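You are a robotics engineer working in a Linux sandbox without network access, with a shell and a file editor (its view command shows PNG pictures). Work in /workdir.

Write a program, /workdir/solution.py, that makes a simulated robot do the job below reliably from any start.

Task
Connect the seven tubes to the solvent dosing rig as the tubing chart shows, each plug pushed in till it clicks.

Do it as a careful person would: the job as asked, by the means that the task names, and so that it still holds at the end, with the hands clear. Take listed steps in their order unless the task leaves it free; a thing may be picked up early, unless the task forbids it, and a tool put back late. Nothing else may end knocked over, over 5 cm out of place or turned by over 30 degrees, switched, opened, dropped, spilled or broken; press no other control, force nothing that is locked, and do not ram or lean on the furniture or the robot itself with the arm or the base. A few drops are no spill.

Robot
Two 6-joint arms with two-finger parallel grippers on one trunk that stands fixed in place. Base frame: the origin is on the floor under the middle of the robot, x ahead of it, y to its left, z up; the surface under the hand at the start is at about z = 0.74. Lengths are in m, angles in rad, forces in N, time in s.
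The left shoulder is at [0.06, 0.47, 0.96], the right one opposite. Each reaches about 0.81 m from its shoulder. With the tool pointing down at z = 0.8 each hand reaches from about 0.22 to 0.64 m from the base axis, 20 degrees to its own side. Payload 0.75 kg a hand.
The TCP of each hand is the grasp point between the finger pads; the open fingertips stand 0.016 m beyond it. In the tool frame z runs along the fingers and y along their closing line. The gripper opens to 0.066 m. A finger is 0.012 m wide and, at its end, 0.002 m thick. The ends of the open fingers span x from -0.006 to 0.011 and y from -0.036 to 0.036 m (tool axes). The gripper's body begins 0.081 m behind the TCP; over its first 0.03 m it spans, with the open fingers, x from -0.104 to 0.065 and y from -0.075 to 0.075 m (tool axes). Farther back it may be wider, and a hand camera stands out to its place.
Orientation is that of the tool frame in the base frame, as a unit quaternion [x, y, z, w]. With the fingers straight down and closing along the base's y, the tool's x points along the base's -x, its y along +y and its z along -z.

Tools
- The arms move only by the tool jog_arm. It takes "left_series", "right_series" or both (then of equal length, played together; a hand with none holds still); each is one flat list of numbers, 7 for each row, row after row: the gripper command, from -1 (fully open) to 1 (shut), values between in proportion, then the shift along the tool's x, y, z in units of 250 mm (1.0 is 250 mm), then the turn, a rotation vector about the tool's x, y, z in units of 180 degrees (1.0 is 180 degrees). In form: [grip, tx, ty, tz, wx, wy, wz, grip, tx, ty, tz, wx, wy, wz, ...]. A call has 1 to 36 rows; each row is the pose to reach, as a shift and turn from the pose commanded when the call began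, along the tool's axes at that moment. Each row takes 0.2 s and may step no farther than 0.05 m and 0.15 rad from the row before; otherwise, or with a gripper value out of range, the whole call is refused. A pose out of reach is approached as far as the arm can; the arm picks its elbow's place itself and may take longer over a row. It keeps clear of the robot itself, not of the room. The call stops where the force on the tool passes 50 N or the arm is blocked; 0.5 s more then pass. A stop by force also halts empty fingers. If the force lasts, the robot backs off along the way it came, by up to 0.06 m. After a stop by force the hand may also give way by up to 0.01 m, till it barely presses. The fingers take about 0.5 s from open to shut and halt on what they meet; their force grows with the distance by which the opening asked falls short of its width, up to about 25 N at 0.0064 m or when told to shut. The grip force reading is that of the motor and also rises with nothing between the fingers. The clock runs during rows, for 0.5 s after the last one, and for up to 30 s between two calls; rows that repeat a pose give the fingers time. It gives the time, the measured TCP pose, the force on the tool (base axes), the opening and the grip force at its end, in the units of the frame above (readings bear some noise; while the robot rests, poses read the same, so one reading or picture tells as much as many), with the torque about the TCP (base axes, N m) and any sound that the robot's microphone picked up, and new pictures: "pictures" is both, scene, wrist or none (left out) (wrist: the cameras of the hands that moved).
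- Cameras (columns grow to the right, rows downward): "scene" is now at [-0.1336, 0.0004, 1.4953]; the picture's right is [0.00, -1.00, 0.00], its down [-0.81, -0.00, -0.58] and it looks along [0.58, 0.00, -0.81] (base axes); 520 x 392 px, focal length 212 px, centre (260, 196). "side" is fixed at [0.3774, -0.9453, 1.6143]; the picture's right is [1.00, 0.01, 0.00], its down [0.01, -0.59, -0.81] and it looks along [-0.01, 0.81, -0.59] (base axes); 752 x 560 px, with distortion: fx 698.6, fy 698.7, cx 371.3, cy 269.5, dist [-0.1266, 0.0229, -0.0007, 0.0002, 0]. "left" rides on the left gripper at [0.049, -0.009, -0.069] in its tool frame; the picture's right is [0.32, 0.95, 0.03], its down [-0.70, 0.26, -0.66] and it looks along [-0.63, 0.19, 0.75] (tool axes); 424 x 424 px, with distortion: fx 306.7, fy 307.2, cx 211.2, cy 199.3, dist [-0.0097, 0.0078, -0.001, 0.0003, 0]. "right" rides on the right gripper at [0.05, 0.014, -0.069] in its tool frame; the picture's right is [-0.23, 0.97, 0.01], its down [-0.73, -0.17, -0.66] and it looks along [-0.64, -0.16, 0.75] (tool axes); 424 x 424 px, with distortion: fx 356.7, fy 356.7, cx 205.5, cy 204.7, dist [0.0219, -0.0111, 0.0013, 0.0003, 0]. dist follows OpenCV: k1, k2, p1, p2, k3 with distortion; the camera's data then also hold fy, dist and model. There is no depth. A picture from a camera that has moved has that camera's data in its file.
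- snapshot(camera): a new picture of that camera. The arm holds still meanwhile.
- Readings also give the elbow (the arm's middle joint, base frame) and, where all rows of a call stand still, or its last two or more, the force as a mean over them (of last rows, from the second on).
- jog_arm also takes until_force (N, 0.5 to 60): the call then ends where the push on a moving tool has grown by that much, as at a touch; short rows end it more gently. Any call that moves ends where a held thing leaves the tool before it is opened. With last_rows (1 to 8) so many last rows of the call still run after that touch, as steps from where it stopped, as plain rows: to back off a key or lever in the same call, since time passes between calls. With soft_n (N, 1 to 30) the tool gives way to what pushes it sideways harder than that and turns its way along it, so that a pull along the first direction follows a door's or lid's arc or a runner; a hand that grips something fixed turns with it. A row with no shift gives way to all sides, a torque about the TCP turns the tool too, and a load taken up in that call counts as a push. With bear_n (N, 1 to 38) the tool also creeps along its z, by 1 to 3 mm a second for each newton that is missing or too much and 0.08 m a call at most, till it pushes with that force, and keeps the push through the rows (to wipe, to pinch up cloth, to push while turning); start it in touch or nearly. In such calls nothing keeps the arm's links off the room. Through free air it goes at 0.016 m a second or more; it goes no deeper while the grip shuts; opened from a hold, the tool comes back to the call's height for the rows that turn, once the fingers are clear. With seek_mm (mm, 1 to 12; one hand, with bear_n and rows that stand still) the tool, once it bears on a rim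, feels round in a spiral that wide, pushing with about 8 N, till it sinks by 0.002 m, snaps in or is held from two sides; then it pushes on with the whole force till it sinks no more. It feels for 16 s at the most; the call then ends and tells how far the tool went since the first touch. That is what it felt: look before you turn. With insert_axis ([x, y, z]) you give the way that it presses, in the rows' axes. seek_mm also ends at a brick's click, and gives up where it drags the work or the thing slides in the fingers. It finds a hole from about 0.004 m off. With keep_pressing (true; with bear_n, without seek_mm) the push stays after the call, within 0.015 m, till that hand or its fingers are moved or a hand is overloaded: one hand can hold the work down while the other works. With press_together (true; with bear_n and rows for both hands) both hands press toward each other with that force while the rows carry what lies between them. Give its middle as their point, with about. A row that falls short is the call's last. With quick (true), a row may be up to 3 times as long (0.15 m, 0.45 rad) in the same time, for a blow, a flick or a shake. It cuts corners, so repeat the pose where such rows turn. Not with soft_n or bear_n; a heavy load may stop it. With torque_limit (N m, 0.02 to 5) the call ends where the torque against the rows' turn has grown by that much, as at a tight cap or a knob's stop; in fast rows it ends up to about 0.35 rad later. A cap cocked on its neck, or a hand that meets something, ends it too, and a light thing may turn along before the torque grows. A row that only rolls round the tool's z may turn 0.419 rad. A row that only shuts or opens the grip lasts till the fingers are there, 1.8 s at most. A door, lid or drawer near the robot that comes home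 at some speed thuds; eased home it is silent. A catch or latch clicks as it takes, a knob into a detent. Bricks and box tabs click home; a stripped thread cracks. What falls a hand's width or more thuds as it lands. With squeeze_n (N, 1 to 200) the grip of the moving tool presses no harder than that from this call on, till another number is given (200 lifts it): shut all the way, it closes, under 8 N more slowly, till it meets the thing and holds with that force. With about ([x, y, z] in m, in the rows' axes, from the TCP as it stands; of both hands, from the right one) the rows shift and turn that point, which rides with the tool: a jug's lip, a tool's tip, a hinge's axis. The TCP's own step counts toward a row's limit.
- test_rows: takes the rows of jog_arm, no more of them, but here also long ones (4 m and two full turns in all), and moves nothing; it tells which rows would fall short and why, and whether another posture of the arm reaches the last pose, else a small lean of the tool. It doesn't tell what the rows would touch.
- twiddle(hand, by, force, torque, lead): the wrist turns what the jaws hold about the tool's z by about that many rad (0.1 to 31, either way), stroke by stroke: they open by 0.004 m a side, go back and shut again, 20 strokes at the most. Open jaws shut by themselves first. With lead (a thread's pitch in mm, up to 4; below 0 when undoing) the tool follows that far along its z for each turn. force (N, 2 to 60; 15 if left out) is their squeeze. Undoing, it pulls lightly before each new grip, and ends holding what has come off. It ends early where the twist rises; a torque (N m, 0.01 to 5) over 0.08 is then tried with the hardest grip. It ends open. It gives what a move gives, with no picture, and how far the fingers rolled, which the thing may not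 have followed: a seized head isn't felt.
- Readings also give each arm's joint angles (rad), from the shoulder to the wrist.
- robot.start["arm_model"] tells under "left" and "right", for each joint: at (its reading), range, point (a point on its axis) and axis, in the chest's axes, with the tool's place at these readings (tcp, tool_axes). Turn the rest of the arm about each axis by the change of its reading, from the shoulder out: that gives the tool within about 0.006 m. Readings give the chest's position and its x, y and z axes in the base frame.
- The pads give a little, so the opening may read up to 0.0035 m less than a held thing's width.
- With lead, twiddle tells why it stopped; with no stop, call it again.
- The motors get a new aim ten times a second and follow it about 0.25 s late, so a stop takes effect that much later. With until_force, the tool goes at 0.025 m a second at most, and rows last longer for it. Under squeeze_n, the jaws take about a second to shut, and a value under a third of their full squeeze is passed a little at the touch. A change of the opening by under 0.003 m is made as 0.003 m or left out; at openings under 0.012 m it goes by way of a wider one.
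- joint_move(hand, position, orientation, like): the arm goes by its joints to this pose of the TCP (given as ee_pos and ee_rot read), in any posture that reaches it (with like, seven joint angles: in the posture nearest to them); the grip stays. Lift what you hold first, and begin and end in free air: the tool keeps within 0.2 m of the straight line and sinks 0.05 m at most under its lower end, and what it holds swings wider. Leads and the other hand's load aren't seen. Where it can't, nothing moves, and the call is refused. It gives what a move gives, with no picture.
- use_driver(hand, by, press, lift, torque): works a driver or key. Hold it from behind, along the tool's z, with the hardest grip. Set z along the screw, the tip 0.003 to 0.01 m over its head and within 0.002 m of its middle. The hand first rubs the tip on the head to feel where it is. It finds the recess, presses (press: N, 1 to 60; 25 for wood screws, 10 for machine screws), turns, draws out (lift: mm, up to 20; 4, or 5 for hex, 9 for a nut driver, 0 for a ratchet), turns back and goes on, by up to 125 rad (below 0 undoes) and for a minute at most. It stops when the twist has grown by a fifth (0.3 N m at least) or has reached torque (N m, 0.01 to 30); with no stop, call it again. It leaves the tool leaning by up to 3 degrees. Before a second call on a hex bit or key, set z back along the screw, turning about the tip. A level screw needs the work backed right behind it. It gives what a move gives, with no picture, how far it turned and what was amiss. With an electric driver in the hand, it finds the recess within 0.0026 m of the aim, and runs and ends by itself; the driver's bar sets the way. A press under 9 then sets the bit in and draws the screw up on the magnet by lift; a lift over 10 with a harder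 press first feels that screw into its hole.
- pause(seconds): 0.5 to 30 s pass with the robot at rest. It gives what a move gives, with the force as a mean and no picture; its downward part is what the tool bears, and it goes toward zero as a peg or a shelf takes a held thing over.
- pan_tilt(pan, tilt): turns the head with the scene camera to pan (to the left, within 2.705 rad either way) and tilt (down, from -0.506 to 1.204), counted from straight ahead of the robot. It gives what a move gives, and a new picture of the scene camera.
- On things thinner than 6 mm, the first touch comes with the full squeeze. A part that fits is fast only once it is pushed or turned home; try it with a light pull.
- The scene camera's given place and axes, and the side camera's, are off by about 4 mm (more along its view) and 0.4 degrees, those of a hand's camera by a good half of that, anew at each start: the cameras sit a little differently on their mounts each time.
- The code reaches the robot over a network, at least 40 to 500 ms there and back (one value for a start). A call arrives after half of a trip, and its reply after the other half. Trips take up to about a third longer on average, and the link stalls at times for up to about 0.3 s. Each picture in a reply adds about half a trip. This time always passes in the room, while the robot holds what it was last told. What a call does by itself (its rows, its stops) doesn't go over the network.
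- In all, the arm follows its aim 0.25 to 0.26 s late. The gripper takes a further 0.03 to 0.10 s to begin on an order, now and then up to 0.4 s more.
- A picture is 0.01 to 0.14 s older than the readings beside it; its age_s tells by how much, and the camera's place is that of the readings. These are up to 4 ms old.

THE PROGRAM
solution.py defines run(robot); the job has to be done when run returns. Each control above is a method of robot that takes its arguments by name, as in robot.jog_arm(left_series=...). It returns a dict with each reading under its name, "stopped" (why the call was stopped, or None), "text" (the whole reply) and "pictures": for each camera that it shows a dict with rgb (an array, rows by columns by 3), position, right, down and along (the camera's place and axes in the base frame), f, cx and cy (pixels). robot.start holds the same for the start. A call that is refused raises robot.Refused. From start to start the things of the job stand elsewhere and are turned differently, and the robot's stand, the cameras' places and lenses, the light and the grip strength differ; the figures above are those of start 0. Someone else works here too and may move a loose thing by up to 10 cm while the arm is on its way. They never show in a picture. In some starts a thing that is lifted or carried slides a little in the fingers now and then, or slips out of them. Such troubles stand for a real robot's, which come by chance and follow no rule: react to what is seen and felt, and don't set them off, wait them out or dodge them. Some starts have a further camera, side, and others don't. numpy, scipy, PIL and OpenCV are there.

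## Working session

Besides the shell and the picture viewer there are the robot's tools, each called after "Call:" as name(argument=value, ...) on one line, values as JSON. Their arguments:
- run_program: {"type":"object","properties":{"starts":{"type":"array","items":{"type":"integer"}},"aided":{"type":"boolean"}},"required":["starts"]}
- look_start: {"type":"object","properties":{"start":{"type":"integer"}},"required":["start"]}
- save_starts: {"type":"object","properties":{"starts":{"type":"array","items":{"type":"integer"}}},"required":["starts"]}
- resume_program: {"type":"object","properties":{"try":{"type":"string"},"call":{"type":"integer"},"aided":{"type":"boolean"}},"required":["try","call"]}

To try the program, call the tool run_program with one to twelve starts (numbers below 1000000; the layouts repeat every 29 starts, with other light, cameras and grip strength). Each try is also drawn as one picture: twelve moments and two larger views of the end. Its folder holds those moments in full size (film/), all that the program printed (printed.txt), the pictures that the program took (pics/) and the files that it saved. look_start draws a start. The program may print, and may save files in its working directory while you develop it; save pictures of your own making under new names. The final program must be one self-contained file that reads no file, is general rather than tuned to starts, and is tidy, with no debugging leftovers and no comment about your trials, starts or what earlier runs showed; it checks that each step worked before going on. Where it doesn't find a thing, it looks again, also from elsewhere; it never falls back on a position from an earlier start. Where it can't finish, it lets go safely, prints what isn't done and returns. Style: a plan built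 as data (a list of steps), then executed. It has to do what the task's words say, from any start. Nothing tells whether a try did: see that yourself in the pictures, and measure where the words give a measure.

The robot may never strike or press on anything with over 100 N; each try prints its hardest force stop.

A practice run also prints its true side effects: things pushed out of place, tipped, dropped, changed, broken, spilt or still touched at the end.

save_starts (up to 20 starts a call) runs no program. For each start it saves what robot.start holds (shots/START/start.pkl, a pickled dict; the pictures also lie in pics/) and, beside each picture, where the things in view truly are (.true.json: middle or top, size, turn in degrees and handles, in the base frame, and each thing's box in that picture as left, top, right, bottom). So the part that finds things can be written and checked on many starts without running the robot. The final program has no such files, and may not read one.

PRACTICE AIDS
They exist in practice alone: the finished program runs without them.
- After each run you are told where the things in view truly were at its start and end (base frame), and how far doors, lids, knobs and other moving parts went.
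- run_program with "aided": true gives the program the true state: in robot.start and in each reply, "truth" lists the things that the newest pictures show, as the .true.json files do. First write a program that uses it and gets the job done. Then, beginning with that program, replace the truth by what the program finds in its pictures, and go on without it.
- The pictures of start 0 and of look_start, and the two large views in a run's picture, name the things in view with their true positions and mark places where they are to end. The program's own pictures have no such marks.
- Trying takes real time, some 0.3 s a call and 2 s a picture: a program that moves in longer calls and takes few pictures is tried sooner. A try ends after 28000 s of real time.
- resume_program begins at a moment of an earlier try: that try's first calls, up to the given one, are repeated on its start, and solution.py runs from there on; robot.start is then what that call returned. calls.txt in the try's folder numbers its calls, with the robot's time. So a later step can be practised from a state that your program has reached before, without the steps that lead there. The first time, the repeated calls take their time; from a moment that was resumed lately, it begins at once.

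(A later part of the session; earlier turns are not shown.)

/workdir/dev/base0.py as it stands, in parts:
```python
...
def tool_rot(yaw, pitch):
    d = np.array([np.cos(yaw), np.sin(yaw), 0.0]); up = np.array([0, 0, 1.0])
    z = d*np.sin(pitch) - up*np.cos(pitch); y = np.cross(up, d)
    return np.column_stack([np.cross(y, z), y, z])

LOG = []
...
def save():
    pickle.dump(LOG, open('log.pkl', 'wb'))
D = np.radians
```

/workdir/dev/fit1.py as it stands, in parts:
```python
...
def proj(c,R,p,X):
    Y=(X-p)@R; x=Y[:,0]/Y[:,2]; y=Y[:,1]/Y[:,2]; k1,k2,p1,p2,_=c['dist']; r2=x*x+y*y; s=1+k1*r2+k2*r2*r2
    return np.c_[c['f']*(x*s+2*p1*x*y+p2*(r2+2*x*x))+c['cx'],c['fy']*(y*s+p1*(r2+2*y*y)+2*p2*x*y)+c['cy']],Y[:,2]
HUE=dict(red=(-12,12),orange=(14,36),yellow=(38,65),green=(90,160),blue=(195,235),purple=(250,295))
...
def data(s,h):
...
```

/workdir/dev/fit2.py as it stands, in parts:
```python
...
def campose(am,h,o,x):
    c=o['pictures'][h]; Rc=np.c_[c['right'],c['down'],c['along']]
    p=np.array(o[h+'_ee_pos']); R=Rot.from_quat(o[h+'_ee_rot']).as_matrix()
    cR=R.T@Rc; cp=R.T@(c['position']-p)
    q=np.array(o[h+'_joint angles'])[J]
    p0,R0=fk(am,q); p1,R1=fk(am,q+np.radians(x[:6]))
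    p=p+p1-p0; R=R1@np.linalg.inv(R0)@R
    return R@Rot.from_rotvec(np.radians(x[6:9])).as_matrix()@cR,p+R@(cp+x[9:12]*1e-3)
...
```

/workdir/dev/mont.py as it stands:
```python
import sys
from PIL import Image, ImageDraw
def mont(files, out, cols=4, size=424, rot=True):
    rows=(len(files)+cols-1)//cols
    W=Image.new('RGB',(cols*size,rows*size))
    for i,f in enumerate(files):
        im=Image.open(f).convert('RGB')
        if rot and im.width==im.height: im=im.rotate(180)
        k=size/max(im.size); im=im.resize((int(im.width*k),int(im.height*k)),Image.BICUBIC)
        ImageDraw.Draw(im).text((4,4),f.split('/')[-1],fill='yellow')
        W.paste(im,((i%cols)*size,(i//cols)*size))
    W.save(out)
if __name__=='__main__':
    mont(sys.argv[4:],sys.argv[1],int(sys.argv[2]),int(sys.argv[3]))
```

View /workdir/v/a.png

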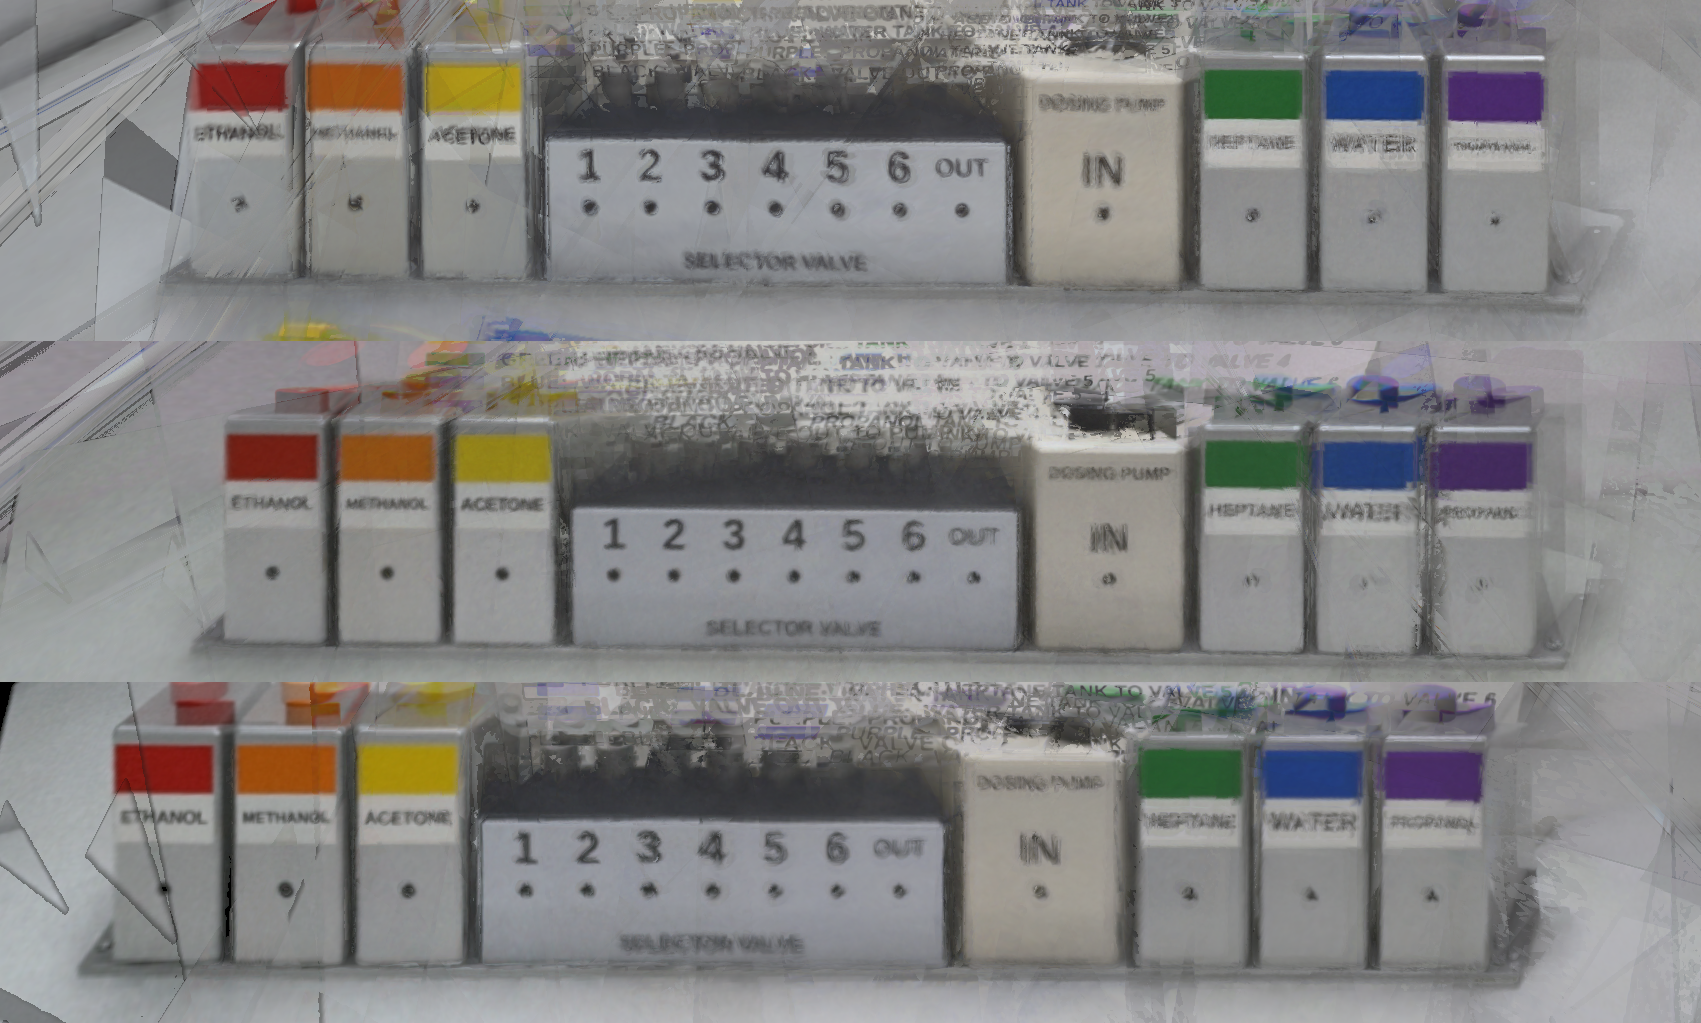

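```bash
cd /workdir; cat > dev/col1.py <<'EOF'
import json,pickle,numpy as np,cv2,collections,sys
sys.path.insert(0,'dev')
from fit2 import *
def wb(rgb):
    f=rgb.astype(np.float32); p=cv2.blur(f,(3,3))[::3,::3].reshape(-1,3)
    p=p[(p.max(1)<245)&(p.min(1)>70)]
    g=np.median(p/p.mean(1,keepdims=True),axis=0)
    return f/g/255
H=collections.defaultdict(list)
for s in range(29):
    d=pickle.load(open(f'shots/{s}/start.pkl','rb'))
    for cam in ['left','right','scene']:
        im=wb(d['pictures'][cam]['rgb']); hsv=cv2.cvtColor(im,cv2.COLOR_RGB2HSV)
        for t in json.load(open(f'shots/{s}/pics/000_{cam}.true.json'))['things']:
            if 'plug' in t['name'] and 'box' in t:
                b=t['box']; u,v=(b[0]+b[2])//2,(b[1]+b[3])//2
                if min(b)<3 or b[2]>im.shape[1]-3 or b[3]>im.shape[0]-3: continue
                P=hsv[b[1]:b[3]+1,b[0]:b[2]+1].reshape(-1,3); ch=P[:,1]*P[:,2]; P=P[ch>0.7*ch.max()]
                if ch.max()<0.1: continue
                H[t['name'],cam=='scene'].append([np.median((P[:,0]+30)%360-30),np.median(P[:,1]),np.median(P[:,2])/np.percentile(hsv[max(0,v-20):v+20,max(0,u-20):u+20,2],70)])
for k in sorted(H): print(k,len(H[k]),np.round(np.percentile(H[k],[0,5,50,95,100],axis=0).T,2).tolist())
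L=pickle.load(open('runs/004_start4/log.pkl','rb')); am=L[0]['o']['arm_model']; cal=pickle.load(open('dev/cal004.pkl','rb'))
for h in ['left','right']:
    E=[];Q=[]
    for e in L:
        if e.get('h')==h:
            o=e['o']; q=np.array(o[h+'_joint angles'])[J]; E.append((fk(am[h],q)[0]-o[h+'_ee_pos'])*1e3); Q.append(q)
    print(np.mean(E,0),np.std(E,0), np.abs(np.exp(2j*np.pi*np.array(Q)/(2*np.pi/4096)).mean(0)))
ims=[]
for s in [4,17]:
  L=pickle.load(open(f'runs/004_start{s}/log.pkl','rb')); am=L[0]['o']['arm_model']
  O=[e for e in L if e['tag']=='other']
  for e,ax in ((O[0],0),(O[2],1)):
    o=dict(e['l']); o['pictures']=e['o']['pictures']
    R,p=campose(am['right'],'right',o,cal[s,'right'])
    pl,Rl=fk(am['left'],np.array(o['left_joint angles'])[J]+np.radians(cal[s,'left'][:6]))
    A,Z=np.meshgrid(np.arange(-0.12,0.10,0.0005),np.arange(-0.17,0.03,0.0005))
    X=pl+A.reshape(-1,1)*Rl[:,ax]+Z.reshape(-1,1)*Rl[:,2]
    uv=proj(o['pictures']['right'],R,p,X)[0].reshape(A.shape+(2,)).astype(np.float32)
    im=(255*(cv2.remap(o['pictures']['right']['rgb'],uv,None,cv2.INTER_CUBIC)/255)**0.6).astype(np.uint8)
    im[::20,::2]=(0,120,255); im[::2,::20]=(0,120,255); im[340]=(255,0,0); im[:,240]=(255,0,0); ims.append(im)
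cv2.imwrite('v/a.png',np.hstack(ims)[...,::-1])
EOF
python3 dev/col1.py
```

```text
('blue tube plug', False) 58 [[215.81, 217.17, 221.04, 223.64, 224.52], [0.54, 0.6, 0.68, 0.73, 0.75], [0.66, 0.7, 0.88, 1.0, 1.03]]
('blue tube plug', True) 7 [[220.74, 221.79, 224.31, 226.67, 226.84], [0.42, 0.44, 0.53, 0.6, 0.6], [0.56, 0.57, 0.69, 0.8, 0.81]]
('green tube plug', False) 49 [[-5.21, 85.48, 127.45, 131.65, 135.83], [0.35, 0.39, 0.47, 0.55, 0.62], [0.54, 0.57, 0.67, 0.78, 0.81]]
('green tube plug', True) 25 [[108.29, 110.37, 122.25, 127.91, 130.11], [0.33, 0.35, 0.41, 0.48, 0.48], [0.4, 0.43, 0.54, 0.64, 0.67]]
('orange tube plug', False) 28 [[16.8, 20.19, 25.93, 29.08, 34.02], [0.61, 0.62, 0.72, 0.83, 0.86], [0.92, 0.94, 1.09, 1.19, 1.21]]
('orange tube plug', True) 39 [[18.27, 19.71, 24.26, 27.69, 29.23], [0.58, 0.59, 0.65, 0.75, 0.77], [0.77, 0.83, 0.94, 1.11, 1.16]]
('purple tube plug', False) 1 [[266.15, 266.15, 266.15, 266.15, 266.15], [0.54, 0.54, 0.54, 0.54, 0.54], [0.72, 0.72, 0.72, 0.72, 0.72]]
('red tube plug', False) 58 [[-8.58, -5.88, 2.74, 8.99, 10.24], [0.6, 0.63, 0.73, 0.81, 0.85], [0.71, 0.76, 0.89, 1.04, 1.08]]
('red tube plug', True) 18 [[-5.9, -2.42, 3.25, 6.98, 8.32], [0.52, 0.58, 0.68, 0.76, 0.79], [0.56, 0.58, 0.72, 0.82, 0.86]]
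('yellow tube plug', False) 57 [[44.58, 45.49, 50.39, 56.25, 65.83], [0.57, 0.58, 0.73, 0.83, 0.86], [0.93, 0.97, 1.11, 1.27, 1.37]]
('yellow tube plug', True) 12 [[44.33, 45.23, 50.18, 57.39, 58.35], [0.45, 0.46, 0.54, 0.65, 0.67], [0.91, 0.92, 1.04, 1.16, 1.19]]
[0.0261 0.0488 0.0283] [0.2475 0.2397 0.2572] [0.3222 0.2075 0.3332 0.147  0.2041 0.1578]
[-0.1206  0.0148  0.1008] [0.3464 0.2156 0.2303] [0.0579 0.4631 0.2962 0.3065 0.1934 0.2722]
```

View /workdir/v/a.png

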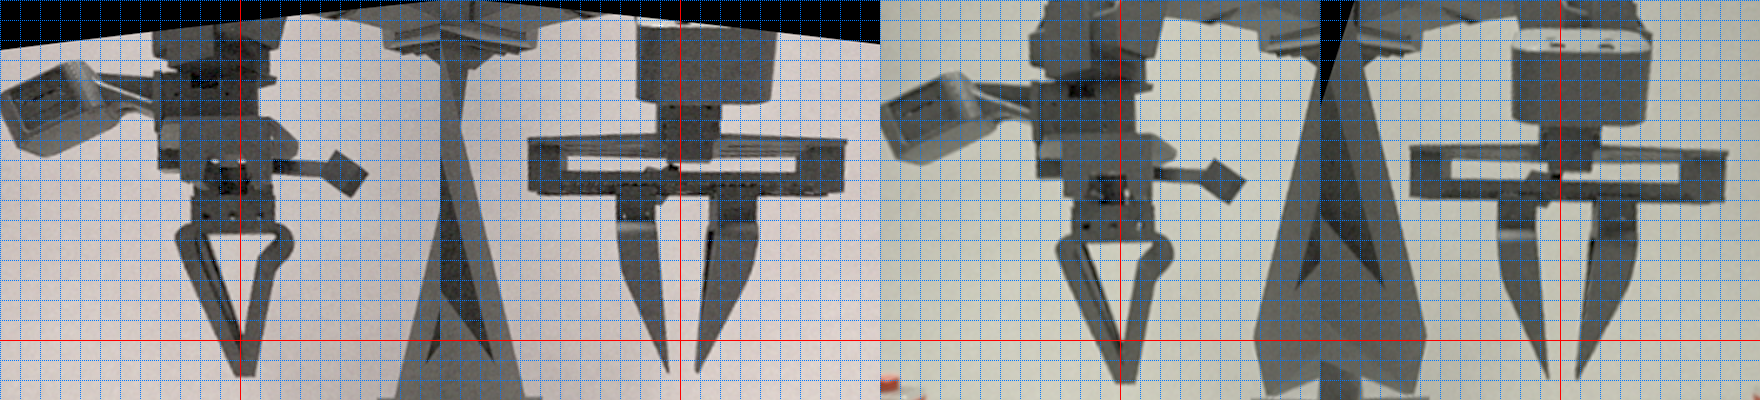

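```bash
cd /workdir; cat > dev/fit3.py <<'EOF'
import sys; sys.path.insert(0,'dev')
from fit2 import *
from col1 import wb
COL=['red','orange','yellow','green','blue','purple']; TK=[0,1,2,11,12,13]
Y0=0.302-np.r_[0,np.cumsum([57.5,57.5,56,30,30,30,30,30,30,67.5,71,57.5,57.5])]/1000
def pts(r,shape):
    P=np.r_[np.c_[np.zeros(14),Y0,np.zeros(14)],np.c_[np.zeros(6),Y0[TK],np.full(6,.058)]]+shape
    return r[:3]+r[4]*P@Rot.from_rotvec([0,0,r[3]]).as_matrix().T
def feat(c,R,p,X,i,yaw,w):
    res=0.0004; a=np.arange(-w,w+1e-9,res); A,B=np.meshgrid(a,a); ey=np.array([-np.sin(yaw),np.cos(yaw),0])
    G=X-A.reshape(-1,1)*ey-B.reshape(-1,1)*[0,0,1]; uv,z=proj(c,R,p,G)
    d=(X-p)/np.linalg.norm(X-p)
    if z.min()<0.03 or z.max()>0.45 or d[0]<0.4: return
    im=cv2.remap(wb(c['rgb']),uv.reshape(A.shape+(2,)).astype(np.float32),None,cv2.INTER_LINEAR); g=im.mean(-1)
    if i<14:
        m=g<0.68*np.percentile(g,70); want=(6,6)
    else:
        hsv=cv2.cvtColor(im,cv2.COLOR_RGB2HSV); lo,hi=HUE[COL[i-14]]; ch=hsv[...,1]*hsv[...,2]; m=((hsv[...,0]-lo)%360<hi-lo)&(ch>0.1)
        if m.sum()<100: return
        m&=ch>0.5*np.median(ch[m]); want=(47,25)
    n,lab,st,ce=cv2.connectedComponentsWithStats(m.astype(np.uint8)); C=[]
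    for k in range(1,n):
        ww,hh=st[k,2:4]*res*1e3
        if abs(ww-want[0])<(2 if i<14 else 4) and abs(hh-want[1])<(2.5 if i<14 else 4) and st[k,4]>0.65*st[k,2]*st[k,3] and st[k,:2].min()>0: C.append((np.linalg.norm(ce[k]-len(a)/2),k))
    if C:
        k=min(C)[1]; u=ce[k]*res-w
        return proj(c,R,p,(X-u[0]*ey-[0,0,u[1]])[None])[0][0],np.r_[st[k,2:4]*res*1e3,np.sqrt(st[k,4]*4/np.pi)*res*1e3]
cal=pickle.load(open('dev/cal004.pkl','rb'))
rig={0:[.514,.116,.785,0,1.04],4:[.574,.112,.773,-.06,1],17:[.568,.151,.785,.04,1.048]}
S=[0,4,17]; HH=['left','right']; PL={};V={};AM={}
for s in S:
    L=pickle.load(open(f'runs/004_start{s}/log.pkl','rb'))
    if s==0: L+=pickle.load(open(f'runs/003_start0/log.pkl','rb'))
    for h in HH:
        AM[s,h],PL[s,h]=data(s,h); V[s,h]=[e['o'] for e in L if e.get('h')==h and h in e['o'].get('pictures',{})]
x=np.r_[np.concatenate([np.r_[rig[s],cal[s,'left'],cal[s,'right']] for s in S]),np.zeros(60)]
for it in range(3):
    OB={}; SZ=[]
    for n,s in enumerate(S):
        xs=x[29*n:29*n+29]; P=pts(xs[:5],x[87:].reshape(20,3)*1e-3)
        for m,h in enumerate(HH):
            OB[s,h]=[]
            for o in V[s,h]:
                R,p=campose(AM[s,h],h,o,xs[5+12*m:17+12*m]); F=[(i,feat(o['pictures'][h],R,p,P[i],i,xs[3],0.014 if i<14 else 0.04)) for i in range(20)]; F=[f for f in F if f[1]]
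                SZ+=[np.r_[i,f[1]/xs[4]] for i,f in F]
                if F: OB[s,h].append((o,[f[0] for f in F],np.array([f[1][0] for f in F])))
    cache={}
    def res(x,show=False):
        r=[x[87:]/5,[(x[29+4]-1)*1000]]
        for n,s in enumerate(S):
            xs=x[29*n:29*n+29]; P=pts(xs[:5],x[87:].reshape(20,3)*1e-3)
            for m,h in enumerate(HH):
                xa=xs[5+12*m:17+12*m]; key=(s,h,xa.tobytes())
                if key not in cache: cache[key]=([campose(AM[s,h],h,o,xa) for o,I,U in OB[s,h]],np.concatenate([0.4*(proj(c,*campose(AM[s,h],h,o,xa),X)[0]-U).ravel() for o,c,Rc,X,U in PL[s,h]]))
                rr=[(proj(o['pictures'][h],*ps,P[I])[0]-U) for (o,I,U),ps in zip(OB[s,h],cache[key][0])]
                if show: print(s,h,xs[:5],np.round(xa,2)); print('    ',[(len(a),*np.round(a.mean(0),1).tolist(),round(float(a.std(0).mean()),1)) for a in rr])
                r+=[a.ravel() for a in rr]+[cache[key][1],xa/np.array([1,1,1,3,3,3,.25,.25,.25,2,2,2])]
        return np.concatenate(r)
    x=least_squares(res,x,loss='soft_l1',x_scale='jac',max_nfev=25).x
res(x,True); print(np.round(pts(np.array([0,0,0,0,1.]),x[87:].reshape(20,3)*1e-3).T*1e3,1)); SZ=np.array(SZ); print(np.median(SZ[SZ[:,0]<14],0),np.median(SZ[SZ[:,0]>=14],0))
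EOF
sed -i 's/^from col1 import wb/from wb import wb/' dev/fit3.py; sed -n '1p;4,8p' dev/col1.py > dev/wb.py; time python3 dev/fit3.py
```

```text
0 left [ 0.5139  0.1182  0.7846 -0.0159  1.0383] [ 1.22  0.3  -0.33 -3.37  0.11 -2.29 -0.26  0.    0.03  0.29 -1.1  -1.37]
     [(11, 0.2, 0.5, 0.7), (8, -0.0, 0.1, 0.1), (9, -0.1, -0.1, 0.2), (8, 0.1, -0.4, 0.1), (4, -0.1, -0.0, 0.2), (5, -0.2, -0.1, 0.2), (2, -1.1, -0.3, 0.1), (8, -0.2, 0.3, 0.2), (1, -0.1, -0.7, 0.0), (8, 0.2, -0.0, 0.2), (12, -0.2, -0.1, 0.8), (8, -0.3, -0.4, 0.2), (3, 0.6, 0.5, 0.4), (7, -0.2, -0.1, 0.2), (6, 0.2, 0.1, 0.1), (3, 0.5, 0.5, 0.2), (3, -0.2, -0.3, 0.2)]
0 right [ 0.5139  0.1182  0.7846 -0.0159  1.0383] [-0.02  0.19  0.2  -1.22  0.41 -2.11  0.16  0.11 -0.04 -2.59  2.18 -1.37]
     [(4, 1.3, -0.0, 0.2), (7, -0.2, -0.1, 0.2), (1, -0.3, -0.3, 0.0), (6, -0.6, -0.3, 0.5), (6, -0.6, 0.3, 0.2), (3, 0.7, -0.2, 0.4), (2, -0.2, 1.1, 0.2), (2, -0.2, -0.7, 0.1), (7, 0.5, 0.3, 0.1), (7, 0.2, -0.2, 0.1), (3, -0.1, -0.4, 0.1), (3, -0.1, -1.1, 0.4), (4, 0.3, 0.4, 0.3), (4, -0.7, 1.3, 1.0), (5, -0.4, 0.1, 0.1), (4, 0.1, 0.3, 0.1), (4, 1.2, -0.2, 0.3)]
4 left [ 0.5718  0.1122  0.7734 -0.0706  1.0001] [-0.03  0.57 -0.84 -0.59  1.45  0.09 -0.28 -0.1   0.01 -2.08 -0.05  0.82]
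     [(8, -0.2, 0.1, 0.1), (10, 0.1, -0.3, 0.1), (9, -0.0, 0.1, 0.1), (10, 1.0, -0.2, 0.1), (8, 0.2, -0.1, 0.1), (7, -0.2, 0.2, 0.1), (4, -0.5, -0.1, 0.2), (4, -1.3, 0.5, 0.1), (5, -0.0, 0.1, 0.1), (6, -0.3, 0.3, 0.1), (7, -0.3, -0.5, 0.2), (2, 0.3, -1.1, 0.1), (2, 0.1, 0.3, 0.0), (2, 0.1, 0.7, 0.0)]
4 right [ 0.5718  0.1122  0.7734 -0.0706  1.0001] [ 0.45 -0.08  0.14 -1.04 -0.37 -2.74 -0.11 -0.02 -0.01  4.66  0.51 -2.75]
     [(3, -0.5, 0.3, 0.1), (4, 0.2, -0.5, 0.1), (1, 0.0, -0.5, 0.0), (6, -0.0, -0.5, 0.1), (6, 0.1, 0.0, 0.3), (4, -0.2, 0.1, 0.3), (2, 1.7, -0.1, 0.3), (1, 0.1, 0.8, 0.0), (6, -0.3, 0.3, 0.1), (6, 0.3, 0.2, 0.1), (2, 0.2, 0.6, 0.1), (1, 0.1, 0.2, 0.0)]
17 left [0.5676 0.1521 0.7856 0.0442 1.0445] [-0.59  0.64 -1.07 -0.55  3.04 -0.53 -0.27 -0.26  0.03 -0.68 -5.48 -2.69]
     [(12, -0.1, 1.0, 0.3), (10, 0.4, -0.3, 0.1), (9, -0.2, -0.9, 0.2), (9, 0.9, -0.7, 0.3), (6, 0.7, -0.0, 0.3), (6, 0.4, 0.4, 0.2), (5, -1.7, 0.0, 1.1), (4, -1.2, 1.5, 0.1), (5, -0.0, -0.4, 0.2), (9, -0.5, -0.1, 0.3), (6, -0.8, -1.1, 0.2), (1, 0.9, -3.7, 0.0), (2, 0.0, -0.5, 0.2), (6, 1.0, 1.2, 0.4)]
17 right [0.5676 0.1521 0.7856 0.0442 1.0445] [-1.3  -1.04  0.91  4.71 -0.79  0.4  -0.16 -0.29  0.02  0.81 -3.38  1.18]
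     [(3, -0.5, -0.1, 0.2), (5, 0.3, -1.0, 0.6), (1, 0.7, 1.0, 0.0), (4, 0.6, -0.6, 0.1), (6, 0.6, -0.2, 0.2), (7, -0.8, -0.2, 0.3), (6, -0.6, 0.7, 0.2), (6, 0.1, 1.2, 0.2), (2, 0.3, 1.1, 0.0), (2, 2.5, 1.6, 0.2), (2, 0.9, 0.2, 0.0), (1, -0.1, -0.3, 0.0)]
[[  -0.1    0.     0.1   -0.    -0.     0.2    0.2    0.1   -0.3   -0.4   -0.     0.2    0.1   -0.     0.2   -0.1   -0.1    0.1   -0.1   -0. ]
 [ 302.8  244.9  187.   130.9  101.1   71.1   41.1   11.1  -18.6  -48.7 -116.3 -187.4 -245.5 -303.7  302.8  244.9  186.8 -187.5 -245.5 -303.8]
 [   1.     0.8    0.5    0.5    0.5    0.3    0.3    0.2    0.2    0.2   -0.2   -0.7   -0.8   -0.8   58.5   58.4   58.2   57.    56.9   57. ]]
[7.     6.3996 6.3996 6.2919] [17.     46.7973 23.5001 36.904 ]
real	0m42.149s
user	0m44.018s
sys	0m1.348s
```

```bash
cd /workdir; cat > dev/kin1.py <<'EOF'
class Chain:
    def __init__(s, m, chest):
        j = [i for i, a in enumerate(m['axis']) if any(a)]
        s.j = j
        s.at = np.array(m['at'])[j]; s.lim = np.array(m['range'])[j]
        s.pt = np.array(m['point'])[j] + chest
        s.ax = np.array(m['axis'])[j]; s.ax /= np.linalg.norm(s.ax, axis=1)[:, None]
        s.K = np.array([np.cross(np.eye(3), a) for a in s.ax]); s.K2 = s.K @ s.K
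        s.tcp = np.array(m['tcp']) + chest; s.R0 = Rot.from_matrix(np.array(m['tool_axes']).T).as_matrix()
    def fk(s, q, jac=False):
        R = np.eye(3); t = np.zeros(3); A = []; P = []
        for k in range(6):
            a = q[k]-s.at[k]
            Rj = np.eye(3)+np.sin(a)*s.K[k]+(1-np.cos(a))*s.K2[k]
            A.append(R@s.ax[k]); P.append(R@s.pt[k]+t)
            t = t+R@(s.pt[k]-Rj@s.pt[k]); R = R@Rj
        p = R@s.tcp+t
        if jac: return p, R@s.R0, np.r_[np.cross(A, p-np.array(P)).T, np.array(A).T]
        return p, R@s.R0
    def ik(s, p, R, q):
        q = np.array(q, float)
        for _ in range(100):
            p0, R0, Jm = s.fk(q, True); e = np.r_[p-p0, Rot.from_matrix(R@R0.T).as_rotvec()]
            if abs(e).max() < 1e-6: break
            d = np.linalg.solve(Jm.T@Jm+1e-6*np.eye(6), Jm.T@e); q += d*min(1, 0.15/abs(d).max())
        return q
EOF
cat dev/base0.py dev/kin1.py - > dev/t.py <<'EOF'
np.set_printoptions(precision=1)
for s in [0,4,17]:
  L=pickle.load(open(f'runs/004_start{s}/log.pkl','rb')); am=L[0]['o']['arm_model']
  for h in ['right']:
    C=Chain(am[h],[0,0,.96]); prev=None; Q=[];E=[];S=[]
    for e in L:
        if e.get('h')!=h: continue
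        q=np.array(e['o'][h+'_joint angles'])[C.j]; qc=C.ik(e['cp'],e['cR'],q)
        if prev is not None and e['tag']=='go':
            pm=e['cp']+0.1*(prev['cp']-e['cp']); Rm=e['cR']@Rot.from_rotvec(0.1*Rot.from_matrix(e['cR'].T@prev['cR']).as_rotvec()).as_matrix()
            d=qc-C.ik(pm,Rm,qc)
            if s==4: print(np.round(q,2).tolist(),(q-qc)*1e3,np.sign(d)*(abs(d)>0.003))
            Q.append(q);E.append(q-qc);S.append(np.sign(d))
        prev=e
    E=np.array(E)*1e3;S=np.array(S);Q=np.array(Q)
    W=np.array([C.fk(q)[0] for q in Q]); r=np.hypot(W[:,0]-0.06,W[:,1]+0.47)
    for j in range(6):
        A=np.c_[np.ones(len(E)),r-0.45,S[:,j]]; c=np.linalg.lstsq(A,E[:,j],rcond=None)[0]; print(s,j,c,(E[:,j]-A@c).std().round(1))
EOF
python3 dev/t.py
```

```text
0 0 [ 0.5 -2.8 -2.9] 3.9
0 1 [ 19.   20.6 -11.4] 5.3
0 2 [10.6 26.8 -7. ] 4.7
0 3 [ 1.   8.3 -3. ] 5.1
0 4 [-2.4 -3.1 -2.6] 3.0
0 5 [ 0.1 14.1 -6.5] 6.3
[0.61, 0.41, 1.15, 0.32, 2.02, 0.68] [ 0.4  0.7 26.8 -5.9 -7.2 -8.5] [ 1.  1. -1.  1.  1.  1.]
[0.9, 0.41, 1.24, 0.2, 1.67, 0.9] [ 1.  11.1 -0.9 -2.2  5.4 -6.2] [ 1.  1.  0. -1. -1.  1.]
[0.62, -0.12, 2.1, 0.0, 1.18, 0.61] [-0.1 19.1 -0.6  2.5  2.4 -2.1] [-1. -1.  1. -1. -1. -1.]
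[1.08, 0.14, 1.94, -0.37, 0.95, 1.27] [-1.1  4.9 14.1 12.4  5.  -7.4] [ 1.  1. -1. -1. -1.  1.]
[0.7, 0.09, 2.42, -0.98, 0.4, 1.57] [ -0.9   4.2  -2.5  16.4   0.6 -22.5] [-1.  1.  1. -1. -1.  1.]
[1.07, 0.47, 1.81, -0.7, 0.75, 1.56] [-2.8  4.1 20.9  2.5 -5.8  1.5] [ 1.  1. -1.  1.  1. -1.]
[1.09, 0.81, 1.24, -0.58, 0.94, 1.41] [-4.3  4.8 27.7  1.3 -6.9  5.4] [ 0.  1. -1.  1.  1. -1.]
[1.09, 0.63, 1.44, -0.44, 1.27, 2.03] [ 7.4 31.8  8.4 -4.  -5.  -0.8] [-1. -1.  1.  1.  1.  1.]
[0.89, 0.47, 1.34, -0.0, 1.38, 2.45] [ 4.7 28.9 17.4 -2.5 -0.1 -5.2] [-1. -1. -0.  1. -0.  1.]
[0.98, 0.82, 1.08, -0.23, 1.63, 2.58] [-4.1  8.6 15.5  6.  -1.4 -6.5] [ 1.  1. -1. -1.  1.  1.]
[1.03, 0.79, 1.18, -0.22, 1.59, 2.64] [-1.5 34.9  0.3  2.3  2.2 -6.4] [ 1. -1.  1.  0. -1.  1.]
[0.91, 0.43, 1.3, -0.0, 1.46, 1.7] [ 5.2 29.8 19.5 -5.8 -3.7  9.7] [-1. -1. -1.  1.  1. -1.]
[0.54, -0.02, 1.89, 0.0, 1.29, -0.25] [ 5.9 18.1  5.9  0.2 -0.3 10. ] [-1. -1.  1. -0. -1. -1.]
[0.48, -0.13, 2.46, 0.31, 0.42, -0.56] [-0.  11.3  1.6 -3.   2.5  0.7] [-1.  1.  1.  1. -1. -1.]
[0.76, 0.42, 1.83, 0.51, 0.67, -1.17] [-4.8  6.1 21.6  2.9 -6.4 -3.5] [ 1.  1. -1. -0.  1. -1.]
[1.02, 0.7, 1.31, 0.31, 0.8, -0.74] [ 2.1  7.1 23.8  0.2 -7.7 -7.6] [ 1.  1. -1. -1.  1.  1.]
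[0.89, 0.47, 1.34, 0.0, 1.38, -0.68] [ 2.5 28.7 19.7  0.5 -3.5  5. ] [-1. -1. -1. -1.  1. -1.]
[0.68, 0.13, 1.69, -0.27, 1.58, -0.87] [ 3.7 23.5  1.7  2.8 -0.6  4.3] [-1. -1.  1. -1.  1. -1.]
4 0 [ 1.  11.9 -2.9] 2.5
4 1 [ 17.1  24.7 -10.7] 4.0
4 2 [11.8 23.6 -8.3] 3.6
4 3 [ 1.  -6.3 -2.9] 4.7
4 4 [-1.5 -9.3 -3.1] 2.1
4 5 [-1.8 22.2 -6. ] 4.7
17 0 [  0.9 -12.9  -3.7] 1.7
17 1 [ 19.2  25.6 -10.8] 3.1
17 2 [ 9.4 25.6 -5.4] 2.9
17 3 [-0.7 10.1 -2. ] 2.4
17 4 [ -0.7 -26.8  -0.3] 3.0
17 5 [ 1.  -5.  -5.2] 3.6
```

```bash
cd /workdir; cat dev/base0.py dev/kin1.py - > dev/t.py <<'EOF'
np.set_printoptions(precision=2)
for s in [0,4,17]:
  L=pickle.load(open(f'runs/004_start{s}/log.pkl','rb')); am=L[0]['o']['arm_model']
  for h in ['right']:
    C=Chain(am[h],[0,0,.96]); Q=[];E=[];T=[]
    for e in L:
        if e.get('h')!=h: continue
        o=e['o'];q=np.array(o[h+'_joint angles'])[C.j]; qc=C.ik(e['cp'],e['cR'],q)
        T.append(C.fk(q,True)[2].T@np.r_[o[h+'_wrist_force'],o[h+'_wrist_torque']]); E.append(q-qc);Q.append(q)
    E=np.array(E);T=np.array(T);Q=np.array(Q)
    W=np.array([C.fk(q)[0] for q in Q]); r=np.hypot(W[:,0]-0.06,W[:,1]+0.47)
    for j in range(6):
        A=np.c_[np.ones(len(E)),r-0.45,E[:,j]]; c=np.linalg.lstsq(A,T[:,j],rcond=None)[0]; print(s,j,c,(T[:,j]-A@c).std().round(2),T[:,j].std().round(2), (T[:,j].std()/E[:,j].std()).round(0))
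EOF
python3 dev/t.py
```

```text
0 0 [-0.06 -0.16  9.53] 0.29 0.3 60.0
0 1 [0.16 2.44 6.73] 0.39 0.45 38.0
0 2 [-0.82  0.98 83.15] 0.49 1.0 102.0
0 3 [ 0.01  0.18 -3.25] 0.1 0.1 15.0
0 4 [ -0.14   2.16 -59.35] 0.48 0.61 139.0
0 5 [-0.   -0.08  0.69] 0.03 0.03 3.0
4 0 [-0.1  -0.57 25.22] 0.23 0.26 73.0
4 1 [ 0.02  1.79 11.51] 0.34 0.39 36.0
4 2 [-0.91 -0.18 76.69] 0.58 0.96 95.0
4 3 [-0.01 -0.1   3.92] 0.12 0.13 22.0
4 4 [ -0.05   2.84 -28.91] 0.55 0.63 151.0
4 5 [ 0.   -0.15  3.55] 0.03 0.04 6.0
17 0 [-0.02  0.38 34.95] 0.28 0.32 65.0
17 1 [-0.21  1.04 19.45] 0.23 0.32 30.0
17 2 [-0.82  0.56 89.25] 0.53 0.87 119.0
17 3 [ 0.01 -0.41  0.72] 0.11 0.11 35.0
17 4 [ 0.1   4.86 66.05] 0.52 0.63 174.0
17 5 [-0.01 -0.07  4.65] 0.02 0.04 6.0
```

```bash
cd /workdir; cat > dev/base1.py <<'EOF'
OUT = open('out.txt', 'w')
def P(*a): print(*a, file=OUT, flush=True)
class Hand:
    def __init__(s, robot, h, off):
        s.r, s.h, s.off = robot, h, np.radians(off)
        s.C = Chain(robot.start['arm_model'][h], [0, 0, .96]); s.take(robot.start); s.u = s.q.copy(); s.g = -1
        s.lo = np.array([-4, 5, -1, -5, -6, -7.])*1e-3; s.hi = np.array([4, 28, 22, 5, 4, 7.])*1e-3
    def take(s, o):
        s.o = o; s.q = np.array(o[s.h+'_joint angles'])[s.C.j]
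        s.q = s.C.ik(np.array(o[s.h+'_ee_pos']), s.C.fk(s.q)[1], s.q)
        s.p, s.R = s.C.fk(s.q+s.off)
    def rep(s, tag, p=None, R=None):
        o = s.o; e = ''
        if p is not None: e = f"err {np.round((s.p-p)*1e3,1)} {np.round(np.degrees(Rot.from_matrix(s.R@R.T).as_rotvec()),1)}"
        extra = [l for l in o['text'].split('\n') if not l.startswith(('left', 'right', 'chest', 'head', 'clock'))]
        P(tag, o['clock'], np.round(s.p*1e3, 1), e, 'q-u', np.round((s.q-s.u)*1e3).astype(int), 'F', o[s.h+'_wrist_force'], 'gap', o[s.h+'_finger_gap'], o[s.h+'_finger_force'], o['stopped'] or '', extra or '')
        LOG.append(dict(tag=tag, h=s.h, o=o, u=s.u.copy(), q=s.q.copy(), p=s.p, R=s.R))
    def run(s, us, pics=None, **kw):
        p0, R0 = s.C.fk(s.u); rows = []
        for u in us:
            p, R = s.C.fk(u); rows += [s.g]+list(R0.T@(p-p0)/0.25)+list(Rot.from_matrix(R0.T@R).as_rotvec()/np.pi)
        kw[s.h+'_series'] = [float(x) for x in rows]
        if pics: kw['pictures'] = pics
        s.take(s.r.jog_arm(**kw)); s.u = us[-1].copy()
    def go(s, p, R, g=None, step=0.03, hold=0, tag='go', **kw):
        if g is not None: s.g = g
        p = np.array(p, float); mid = (s.lo+s.hi)/2
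        p0, R0 = s.C.fk(s.u+mid+s.off); w = Rot.from_matrix(R0.T@R).as_rotvec()
        n = max(1, int(np.ceil(max(np.linalg.norm(p-p0)/step, np.linalg.norm(w)/0.12)))); q = s.u+mid+s.off; us = []
        for i in range(1, n+1):
            q = s.C.ik(p0+(p-p0)*i/n, R0@Rot.from_rotvec(w*i/n).as_matrix(), q); us.append(q-s.off-mid)
        s.run(us+us[-1:]*hold, **kw); s.rep(tag, p, R)
    def settle(s, p, R, n=4, pics=None):
        p = np.array(p, float)
        for i in range(n):
            qt = s.C.ik(p, R, s.q+s.off)-s.off; d = qt-s.q; q0 = s.q.copy()
            tol = np.array([.6, .6, 1, 3, 2, 6])*1e-3
            u = np.where(d > tol, qt-s.lo, np.where(d < -tol, qt-s.hi, s.q-(s.lo+s.hi)/2))
            s.run([u, u], pics=pics if i == n-1 else None); s.rep('  settle', p, R)
            s.lo += np.where(d > tol, s.q-qt, 0); s.hi += np.where(d < -tol, s.q-qt, 0)
    def jm(s, p, R):
        q = s.C.ik(np.array(p), R, s.q+s.off); u = q-s.off-(s.lo+s.hi)/2; pc, Rc = s.C.fk(u)
        s.take(s.r.joint_move(hand=s.h, position=pc.tolist(), orientation=Rot.from_matrix(Rc).as_quat().tolist(), like=np.insert(u, 2, 0).tolist())); s.u = u; s.rep('jm', np.array(p), R)
    def grip(s, g, n=4, **kw):
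        s.g = g; s.run([s.u]*n, **kw); s.rep('grip')
def gap(w): return 1-w/0.033
PY = np.array([303, 245, 187, 131, 101, 71, 41, 11, -19, -49, -116.5, -187.5, -245.5, -303.5])*1e-3
UP = np.array([0, 0, 1.])
def hd(a): return np.array([np.cos(a), np.sin(a), 0])
EOF
cat dev/base0.py dev/kin1.py dev/base1.py - > solution.py <<'EOF'
def run(robot):
    L = Hand(robot, 'left', [1.22, 0.3, -0.33, -3.37, 0.11, -2.29]); R = Hand(robot, 'right', [-0.02, 0.19, 0.2, -1.22, 0.41, -2.11])
    LOG.append(dict(tag='start', o=robot.start))
    ry = -0.0159; port = lambda i: np.array([0.5139, 0.1182, 0.7846])+1.0383*PY[i]*hd(ry+np.pi/2)
    def other(): LOG.append(dict(tag='other', o=robot.snapshot(camera='right'), l=L.o))
    try:
        th = D(30)
        R.jm([0.40, -0.05, 0.80], tool_rot(D(70), D(45)))
        c = np.array([0.301, 0.257, 0.746]); yaw = D(103); Rg = tool_rot(yaw, th); pg = c-0.0048*hd(yaw)+0.0117*UP
        L.jm(pg+0.08*UP, Rg)
        L.go(pg+0.03*UP, Rg, g=gap(0.03)); L.settle(pg+0.03*UP, Rg, pics='wrist')
        L.settle(pg+0.006*UP, Rg, 2, pics='wrist')
        for dz in (0.002, -0.001): L.settle(pg+dz*UP, Rg, 1, pics='wrist')
        L.grip(1, pics='wrist')
        L.go(pg+0.06*UP, Rg, pics='wrist')
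        Ri = tool_rot(ry, th); d = hd(ry); touch = port(7)-(0.0215+0.0048)*d+0.0117*UP
        L.go(touch-0.05*d+0.02*UP, Ri, pics='wrist')
        L.go(touch-0.02*d, Ri); L.settle(touch-0.02*d, Ri, pics='wrist')
        L.settle(touch-0.004*d, Ri, pics='wrist'); other()
        L.run([L.u]*5, bear_n=25, seek_mm=4, insert_axis=(L.C.fk(L.u)[1].T@d).tolist(), pics='wrist'); L.rep('seek', touch, Ri); other()
        L.grip(gap(0.02), pics='wrist'); other()
        L.go(L.C.fk(L.u+(L.lo+L.hi)/2+L.off)[0]+0.04*UP-0.02*d, Ri, pics='wrist'); other()
        for e in LOG:
            if 'truth' in e['o']: P(e['tag'], [(t['centre'], t['yaw'], t['tilt']) for t in e['o']['truth'] if t['name'] == 'green tube plug'])
    finally:
        save()
EOF
```

```text
(no output)
```

Call:
run_program(starts=[0], aided=true)

```text
start 0: the program ran to its end; ended at 47 s after 30 calls; force stops 0; side effects: none; picture: runs/005_start0/film.png
truly, at the start (base frame, m): red tube middle [0.35, 0.201, 0.744]; red tube plug middle [0.343, 0.425, 0.746], turned -30.0 degrees; red tube plug middle [0.371, -0.027, 0.746], turned -8.0 degrees; orange tube middle [0.237, 0.025, 0.742]; orange tube plug middle [0.24, 0.25, 0.746], turned 17.0 degrees; orange tube plug middle [0.226, -0.195, 0.746], turned 34.0 degrees; yellow tube middle [0.441, 0.159, 0.742]; yellow tube plug middle [0.489, 0.385, 0.746], turned -4.0 degrees; yellow tube plug middle [0.376, -0.061, 0.746], turned -26.0 degrees; green tube middle [0.338, 0.034, 0.747]; green tube plug middle [0.301, 0.257, 0.746], turned 13.0 degrees; green tube plug middle [0.356, -0.195, 0.746], turned -176.0 degrees; blue tube middle [0.447, 0.064, 0.743]; blue tube plug middle [0.486, 0.288, 0.746], turned -4.0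 degrees; blue tube plug middle [0.441, -0.164, 0.746], turned -5.0 degrees; purple tube middle [0.274, 0.22, 0.742]
truly, at the end (base frame, m): red tube middle [0.358, 0.2, 0.744]; red tube plug middle [0.373, -0.027, 0.746], turned -11.0 degrees; orange tube middle [0.237, 0.025, 0.742]; orange tube plug middle [0.24, 0.25, 0.746], turned 17.0 degrees; orange tube plug middle [0.226, -0.195, 0.746], turned 34.0 degrees; yellow tube middle [0.441, 0.159, 0.742]; yellow tube plug middle [0.489, 0.385, 0.746], turned -4.0 degrees; yellow tube plug middle [0.376, -0.061, 0.746], turned -26.0 degrees; green tube middle [0.373, -0.007, 0.753]; green tube plug middle [0.502, 0.13, 0.785], turned -93.0 degrees; green tube plug middle [0.357, -0.223, 0.746], turned -169.0 degrees; blue tube middle [0.447, 0.064, 0.743]; blue tube plug middle [0.486, 0.288, 0.746], turned -4.0 degrees; blue tube plug middle [0.441, -0.164, 0.746], turned -5.0 degrees; purple tube middle [0.274, 0.22, 0.742]; purple tube plug middle [0.268, 0.451, 0.746], turned 2.0 degrees
```

```bash
cd /workdir; R=runs/005_start0; cut -c1-250 $R/out.txt | sed 's/, (\[0.35.*//' | uniq; python3 dev/mont.py v/a.png 5 380 $(ls $R/pics/*.png | grep -v /000_)
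```

```text
jm 3.0 [397.8 -47.4 794.3] err [-2.2  2.6 -5.7] [-0.2  0.5  0.3] q-u [ 5 33  2 -3  2  5] F [2.2, 2.0, -2.1] gap 0.066 0.0  
jm 5.3 [305.8 248.8 843.2] err [ 3.7 -3.5  5.5] [-0.9 -0.6 -0. ] q-u [-2  6 -2  1  3 -5] F [0.5, -1.3, 1.2] gap 0.066 0.1  
go 6.3 [306.5 248.1 792.4] err [ 4.4 -4.2  4.7] [-1.  -0.5 -0.2] q-u [-3  6 -1  2  0 -9] F [0.9, 0.4, 0.5] gap 0.03 0.1  
  settle 7.3 [302.7 252.5 786.3] err [ 0.6  0.1 -1.4] [0.  0.2 0.3] q-u [-7 11 -5  1  0 -7] F [0.4, 0.2, 1.2] gap 0.03 0.1  
  settle 8.2 [300.6 252.9 786.6] err [-1.5  0.5 -1.1] [0.1 0.2 0.1] q-u [-6 30 -3  0 -2  0] F [1.8, -1.8, -2.6] gap 0.03 0.1  
  settle 9.2 [304.2 248.8 789.4] err [ 2.1 -3.5  1.7] [-0.6 -0.3  0.1] q-u [ 4 28 12  0 -1  0] F [-0.4, 0.6, -2.2] gap 0.03 0.0  
  settle 10.2 [300.7 252.6 787.2] err [-1.4  0.2 -0.5] [-0.   0.2  0.1] q-u [ 0 11  0  0 -3  0] F [1.8, -1.3, 0.1] gap 0.03 0.0  
  settle 11.2 [303.4 251.1 765.4] err [ 1.3 -1.2  1.7] [-0.5 -0.5 -0. ] q-u [ 5  3 14  3 -2 -4] F [-1.6, 2.0, 1.2] gap 0.03 0.1  
  settle 12.1 [302.4 252.2 763.4] err [ 0.4 -0.1 -0.3] [ 0.2 -0.   0.1] q-u [-1  7 11 -1 -3  1] F [-1.3, 2.6, 0.7] gap 0.03 0.1  
  settle 13.1 [302.1 251.6 759.7] err [-0.  -0.7  0. ] [-0.1  0.   0.3] q-u [-2  7 -2  3 -1  2] F [-0.1, -1.5, 1.6] gap 0.03 0.1  
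  settle 14.2 [302.  252.6 757.4] err [-0.1  0.2  0.7] [ 0.2 -0.  -0.2] q-u [-5  6  5  0  2  2] F [-1.3, 1.4, 6.2] gap 0.03 0.1  
grip 15.8 [302.9 252.7 757.4]  q-u [-5  6  5 -4  0  3] F [-0.6, 1.5, 4.7] gap 0.0115 25.0  
go 17.0 [300.7 252.6 813.1] err [-1.3  0.2 -4.6] [0.4 0.3 0.2] q-u [ 1 31  3 -1 -3  7] F [0.6, -1.1, -3.0] gap 0.0115 24.5  
go 20.8 [434.5 132.8 817.8] err [-3.3  2.   1.5] [-0.   0.2  0.5] q-u [ 3  7 16  1  4  9] F [-2.5, 3.0, 0.2] gap 0.0115 25.2  
go 21.8 [464.2 132.8 796.8] err [-3.6  2.5  0.5] [0.3 0.5 0.4] q-u [ 2  9 15  6  8  1] F [-3.3, 2.1, 0.8] gap 0.0115 25.4  
  settle 22.8 [465.4 132.2 792.9] err [-2.3  1.8 -3.4] [0.1 0.5 0.4] q-u [ 4  8 17  6  1  6] F [-2.3, 2.3, 0.8] gap 0.0115 25.1  
  settle 23.7 [467.5 130.3 794.8] err [-0.3 -0.1 -1.5] [ 0.1  0.1 -0.3] q-u [ 0 31 19  4 -3 -5] F [-0.3, -0.4, -1.0] gap 0.0115 25.0  
  settle 24.7 [467.5 130.5 794.7] err [-0.3  0.1 -1.6] [ 0.1  0.1 -0.3] q-u [-1 33 20 -1 -7  2] F [-0.4, -0.2, -2.0] gap 0.0115 24.9  
  settle 25.7 [467.7 130.5 795.9] err [-0.1  0.1 -0.4] [ 0.   0.  -0.1] q-u [ 0 33 21  2 -8  2] F [-1.0, 0.5, -0.9] gap 0.0115 24.9  
  settle 26.7 [483.5 132.1 796. ] err [-0.3  2.  -0.3] [-0.2  0.   0.4] q-u [  2   5  29  -7 -12  15] F [-2.8, 2.9, 0.3] gap 0.0115 25.0  
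  settle 27.7 [485.6 130.6 797.6] err [1.8 0.5 1.3] [ 0.6 -0.3 -0.4] q-u [-6  6 23 -5 -5  6] F [-2.1, 2.6, 2.0] gap 0.0115 25.1  
  settle 28.6 [482.  131.1 794. ] err [-1.8  1.  -2.3] [0.  0.2 0.2] q-u [ -5  34   5 -10  -1   5] F [2.5, -3.4, -1.3] gap 0.0115 25.0  
  settle 29.6 [483.4 129.3 797.3] err [-0.4 -0.8  1. ] [0.  0.2 0.4] q-u [ 4 35 16  0  6  3] F [-0.9, 0.9, -2.7] gap 0.0115 25.1  
seek 44.4 [504.6 130.6 799.1] err [16.8  0.5  2.8] [ 1.   5.5 -1.6] q-u [ -53   86 -127  213   96 -281] F [-3.8, 2.6, 5.4] gap 0.0115 25.1 stopped in row 5 (left hand): it sank and bears again, or is held from two sides; the commanded pose is now the
grip 46.1 [504.  127.9 798.1]  q-u [ -51   86 -122  212   80 -280] F [1.3, -1.9, -0.3] gap 0.0195 0.1  
go 47.2 [490.6 131.7 833.6] err [ 22.9   4.1 -13.2] [ 1.7  5.8 -2.2] q-u [ -66  104 -130  181   76 -252] F [4.2, -3.3, -1.3] gap 0.0195 0.0  
start [([0.301, 0.257, 0.746], 13.0, 90)
jm [([0.301, 0.257, 0.746], 13.0, 90)
go [([0.301, 0.257, 0.746], 13.0, 90)
  settle [([0.301, 0.257, 0.746], 13.0, 90)
grip [([0.302, 0.257, 0.746], 13.0, 90)
go [([0.299, 0.257, 0.801], 14.0, 90)
go [([0.441, 0.132, 0.806], -90.0, 89), ([0.362, -0.226, 0.746], -171.0, 90)]
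go [([0.471, 0.132, 0.785], -90.0, 89), ([0.362, -0.226, 0.746], -171.0, 90)]
  settle [([0.472, 0.131, 0.781], -90.0, 89), ([0.362, -0.226, 0.746], -171.0, 90)]
  settle [([0.475, 0.129, 0.782], -90.0, 90), ([0.361, -0.226, 0.746], -170.0, 90)]
  settle [([0.475, 0.13, 0.782], -90.0, 90), ([0.361, -0.226, 0.746], -170.0, 90)]
  settle [([0.474, 0.13, 0.783], -90.0, 90), ([0.361, -0.226, 0.746], -170.0, 90)]
  settle [([0.49, 0.131, 0.784], -90.0, 89), ([0.361, -0.226, 0.746], -168.0, 90)]
  settle [([0.493, 0.13, 0.785], -90.0, 90), ([0.36, -0.226, 0.746], -168.0, 90)]
  settle [([0.489, 0.13, 0.782], -90.0, 89), ([0.36, -0.226, 0.746], -168.0, 90)]
  settle [([0.49, 0.129, 0.785], -90.0, 89), ([0.36, -0.226, 0.746], -168.0, 90)]
other [([0.49, 0.129, 0.785], -90.0, 89), ([0.36, -0.226, 0.746], -168.0, 90)]
seek [([0.502, 0.13, 0.785], -93.0, 86)
other [([0.502, 0.13, 0.785], -93.0, 86)
grip [([0.502, 0.13, 0.785], -93.0, 87)
other [([0.502, 0.13, 0.785], -93.0, 87)
go [([0.502, 0.13, 0.785], -93.0, 87)
other [([0.502, 0.13, 0.785], -93.0, 87)
```

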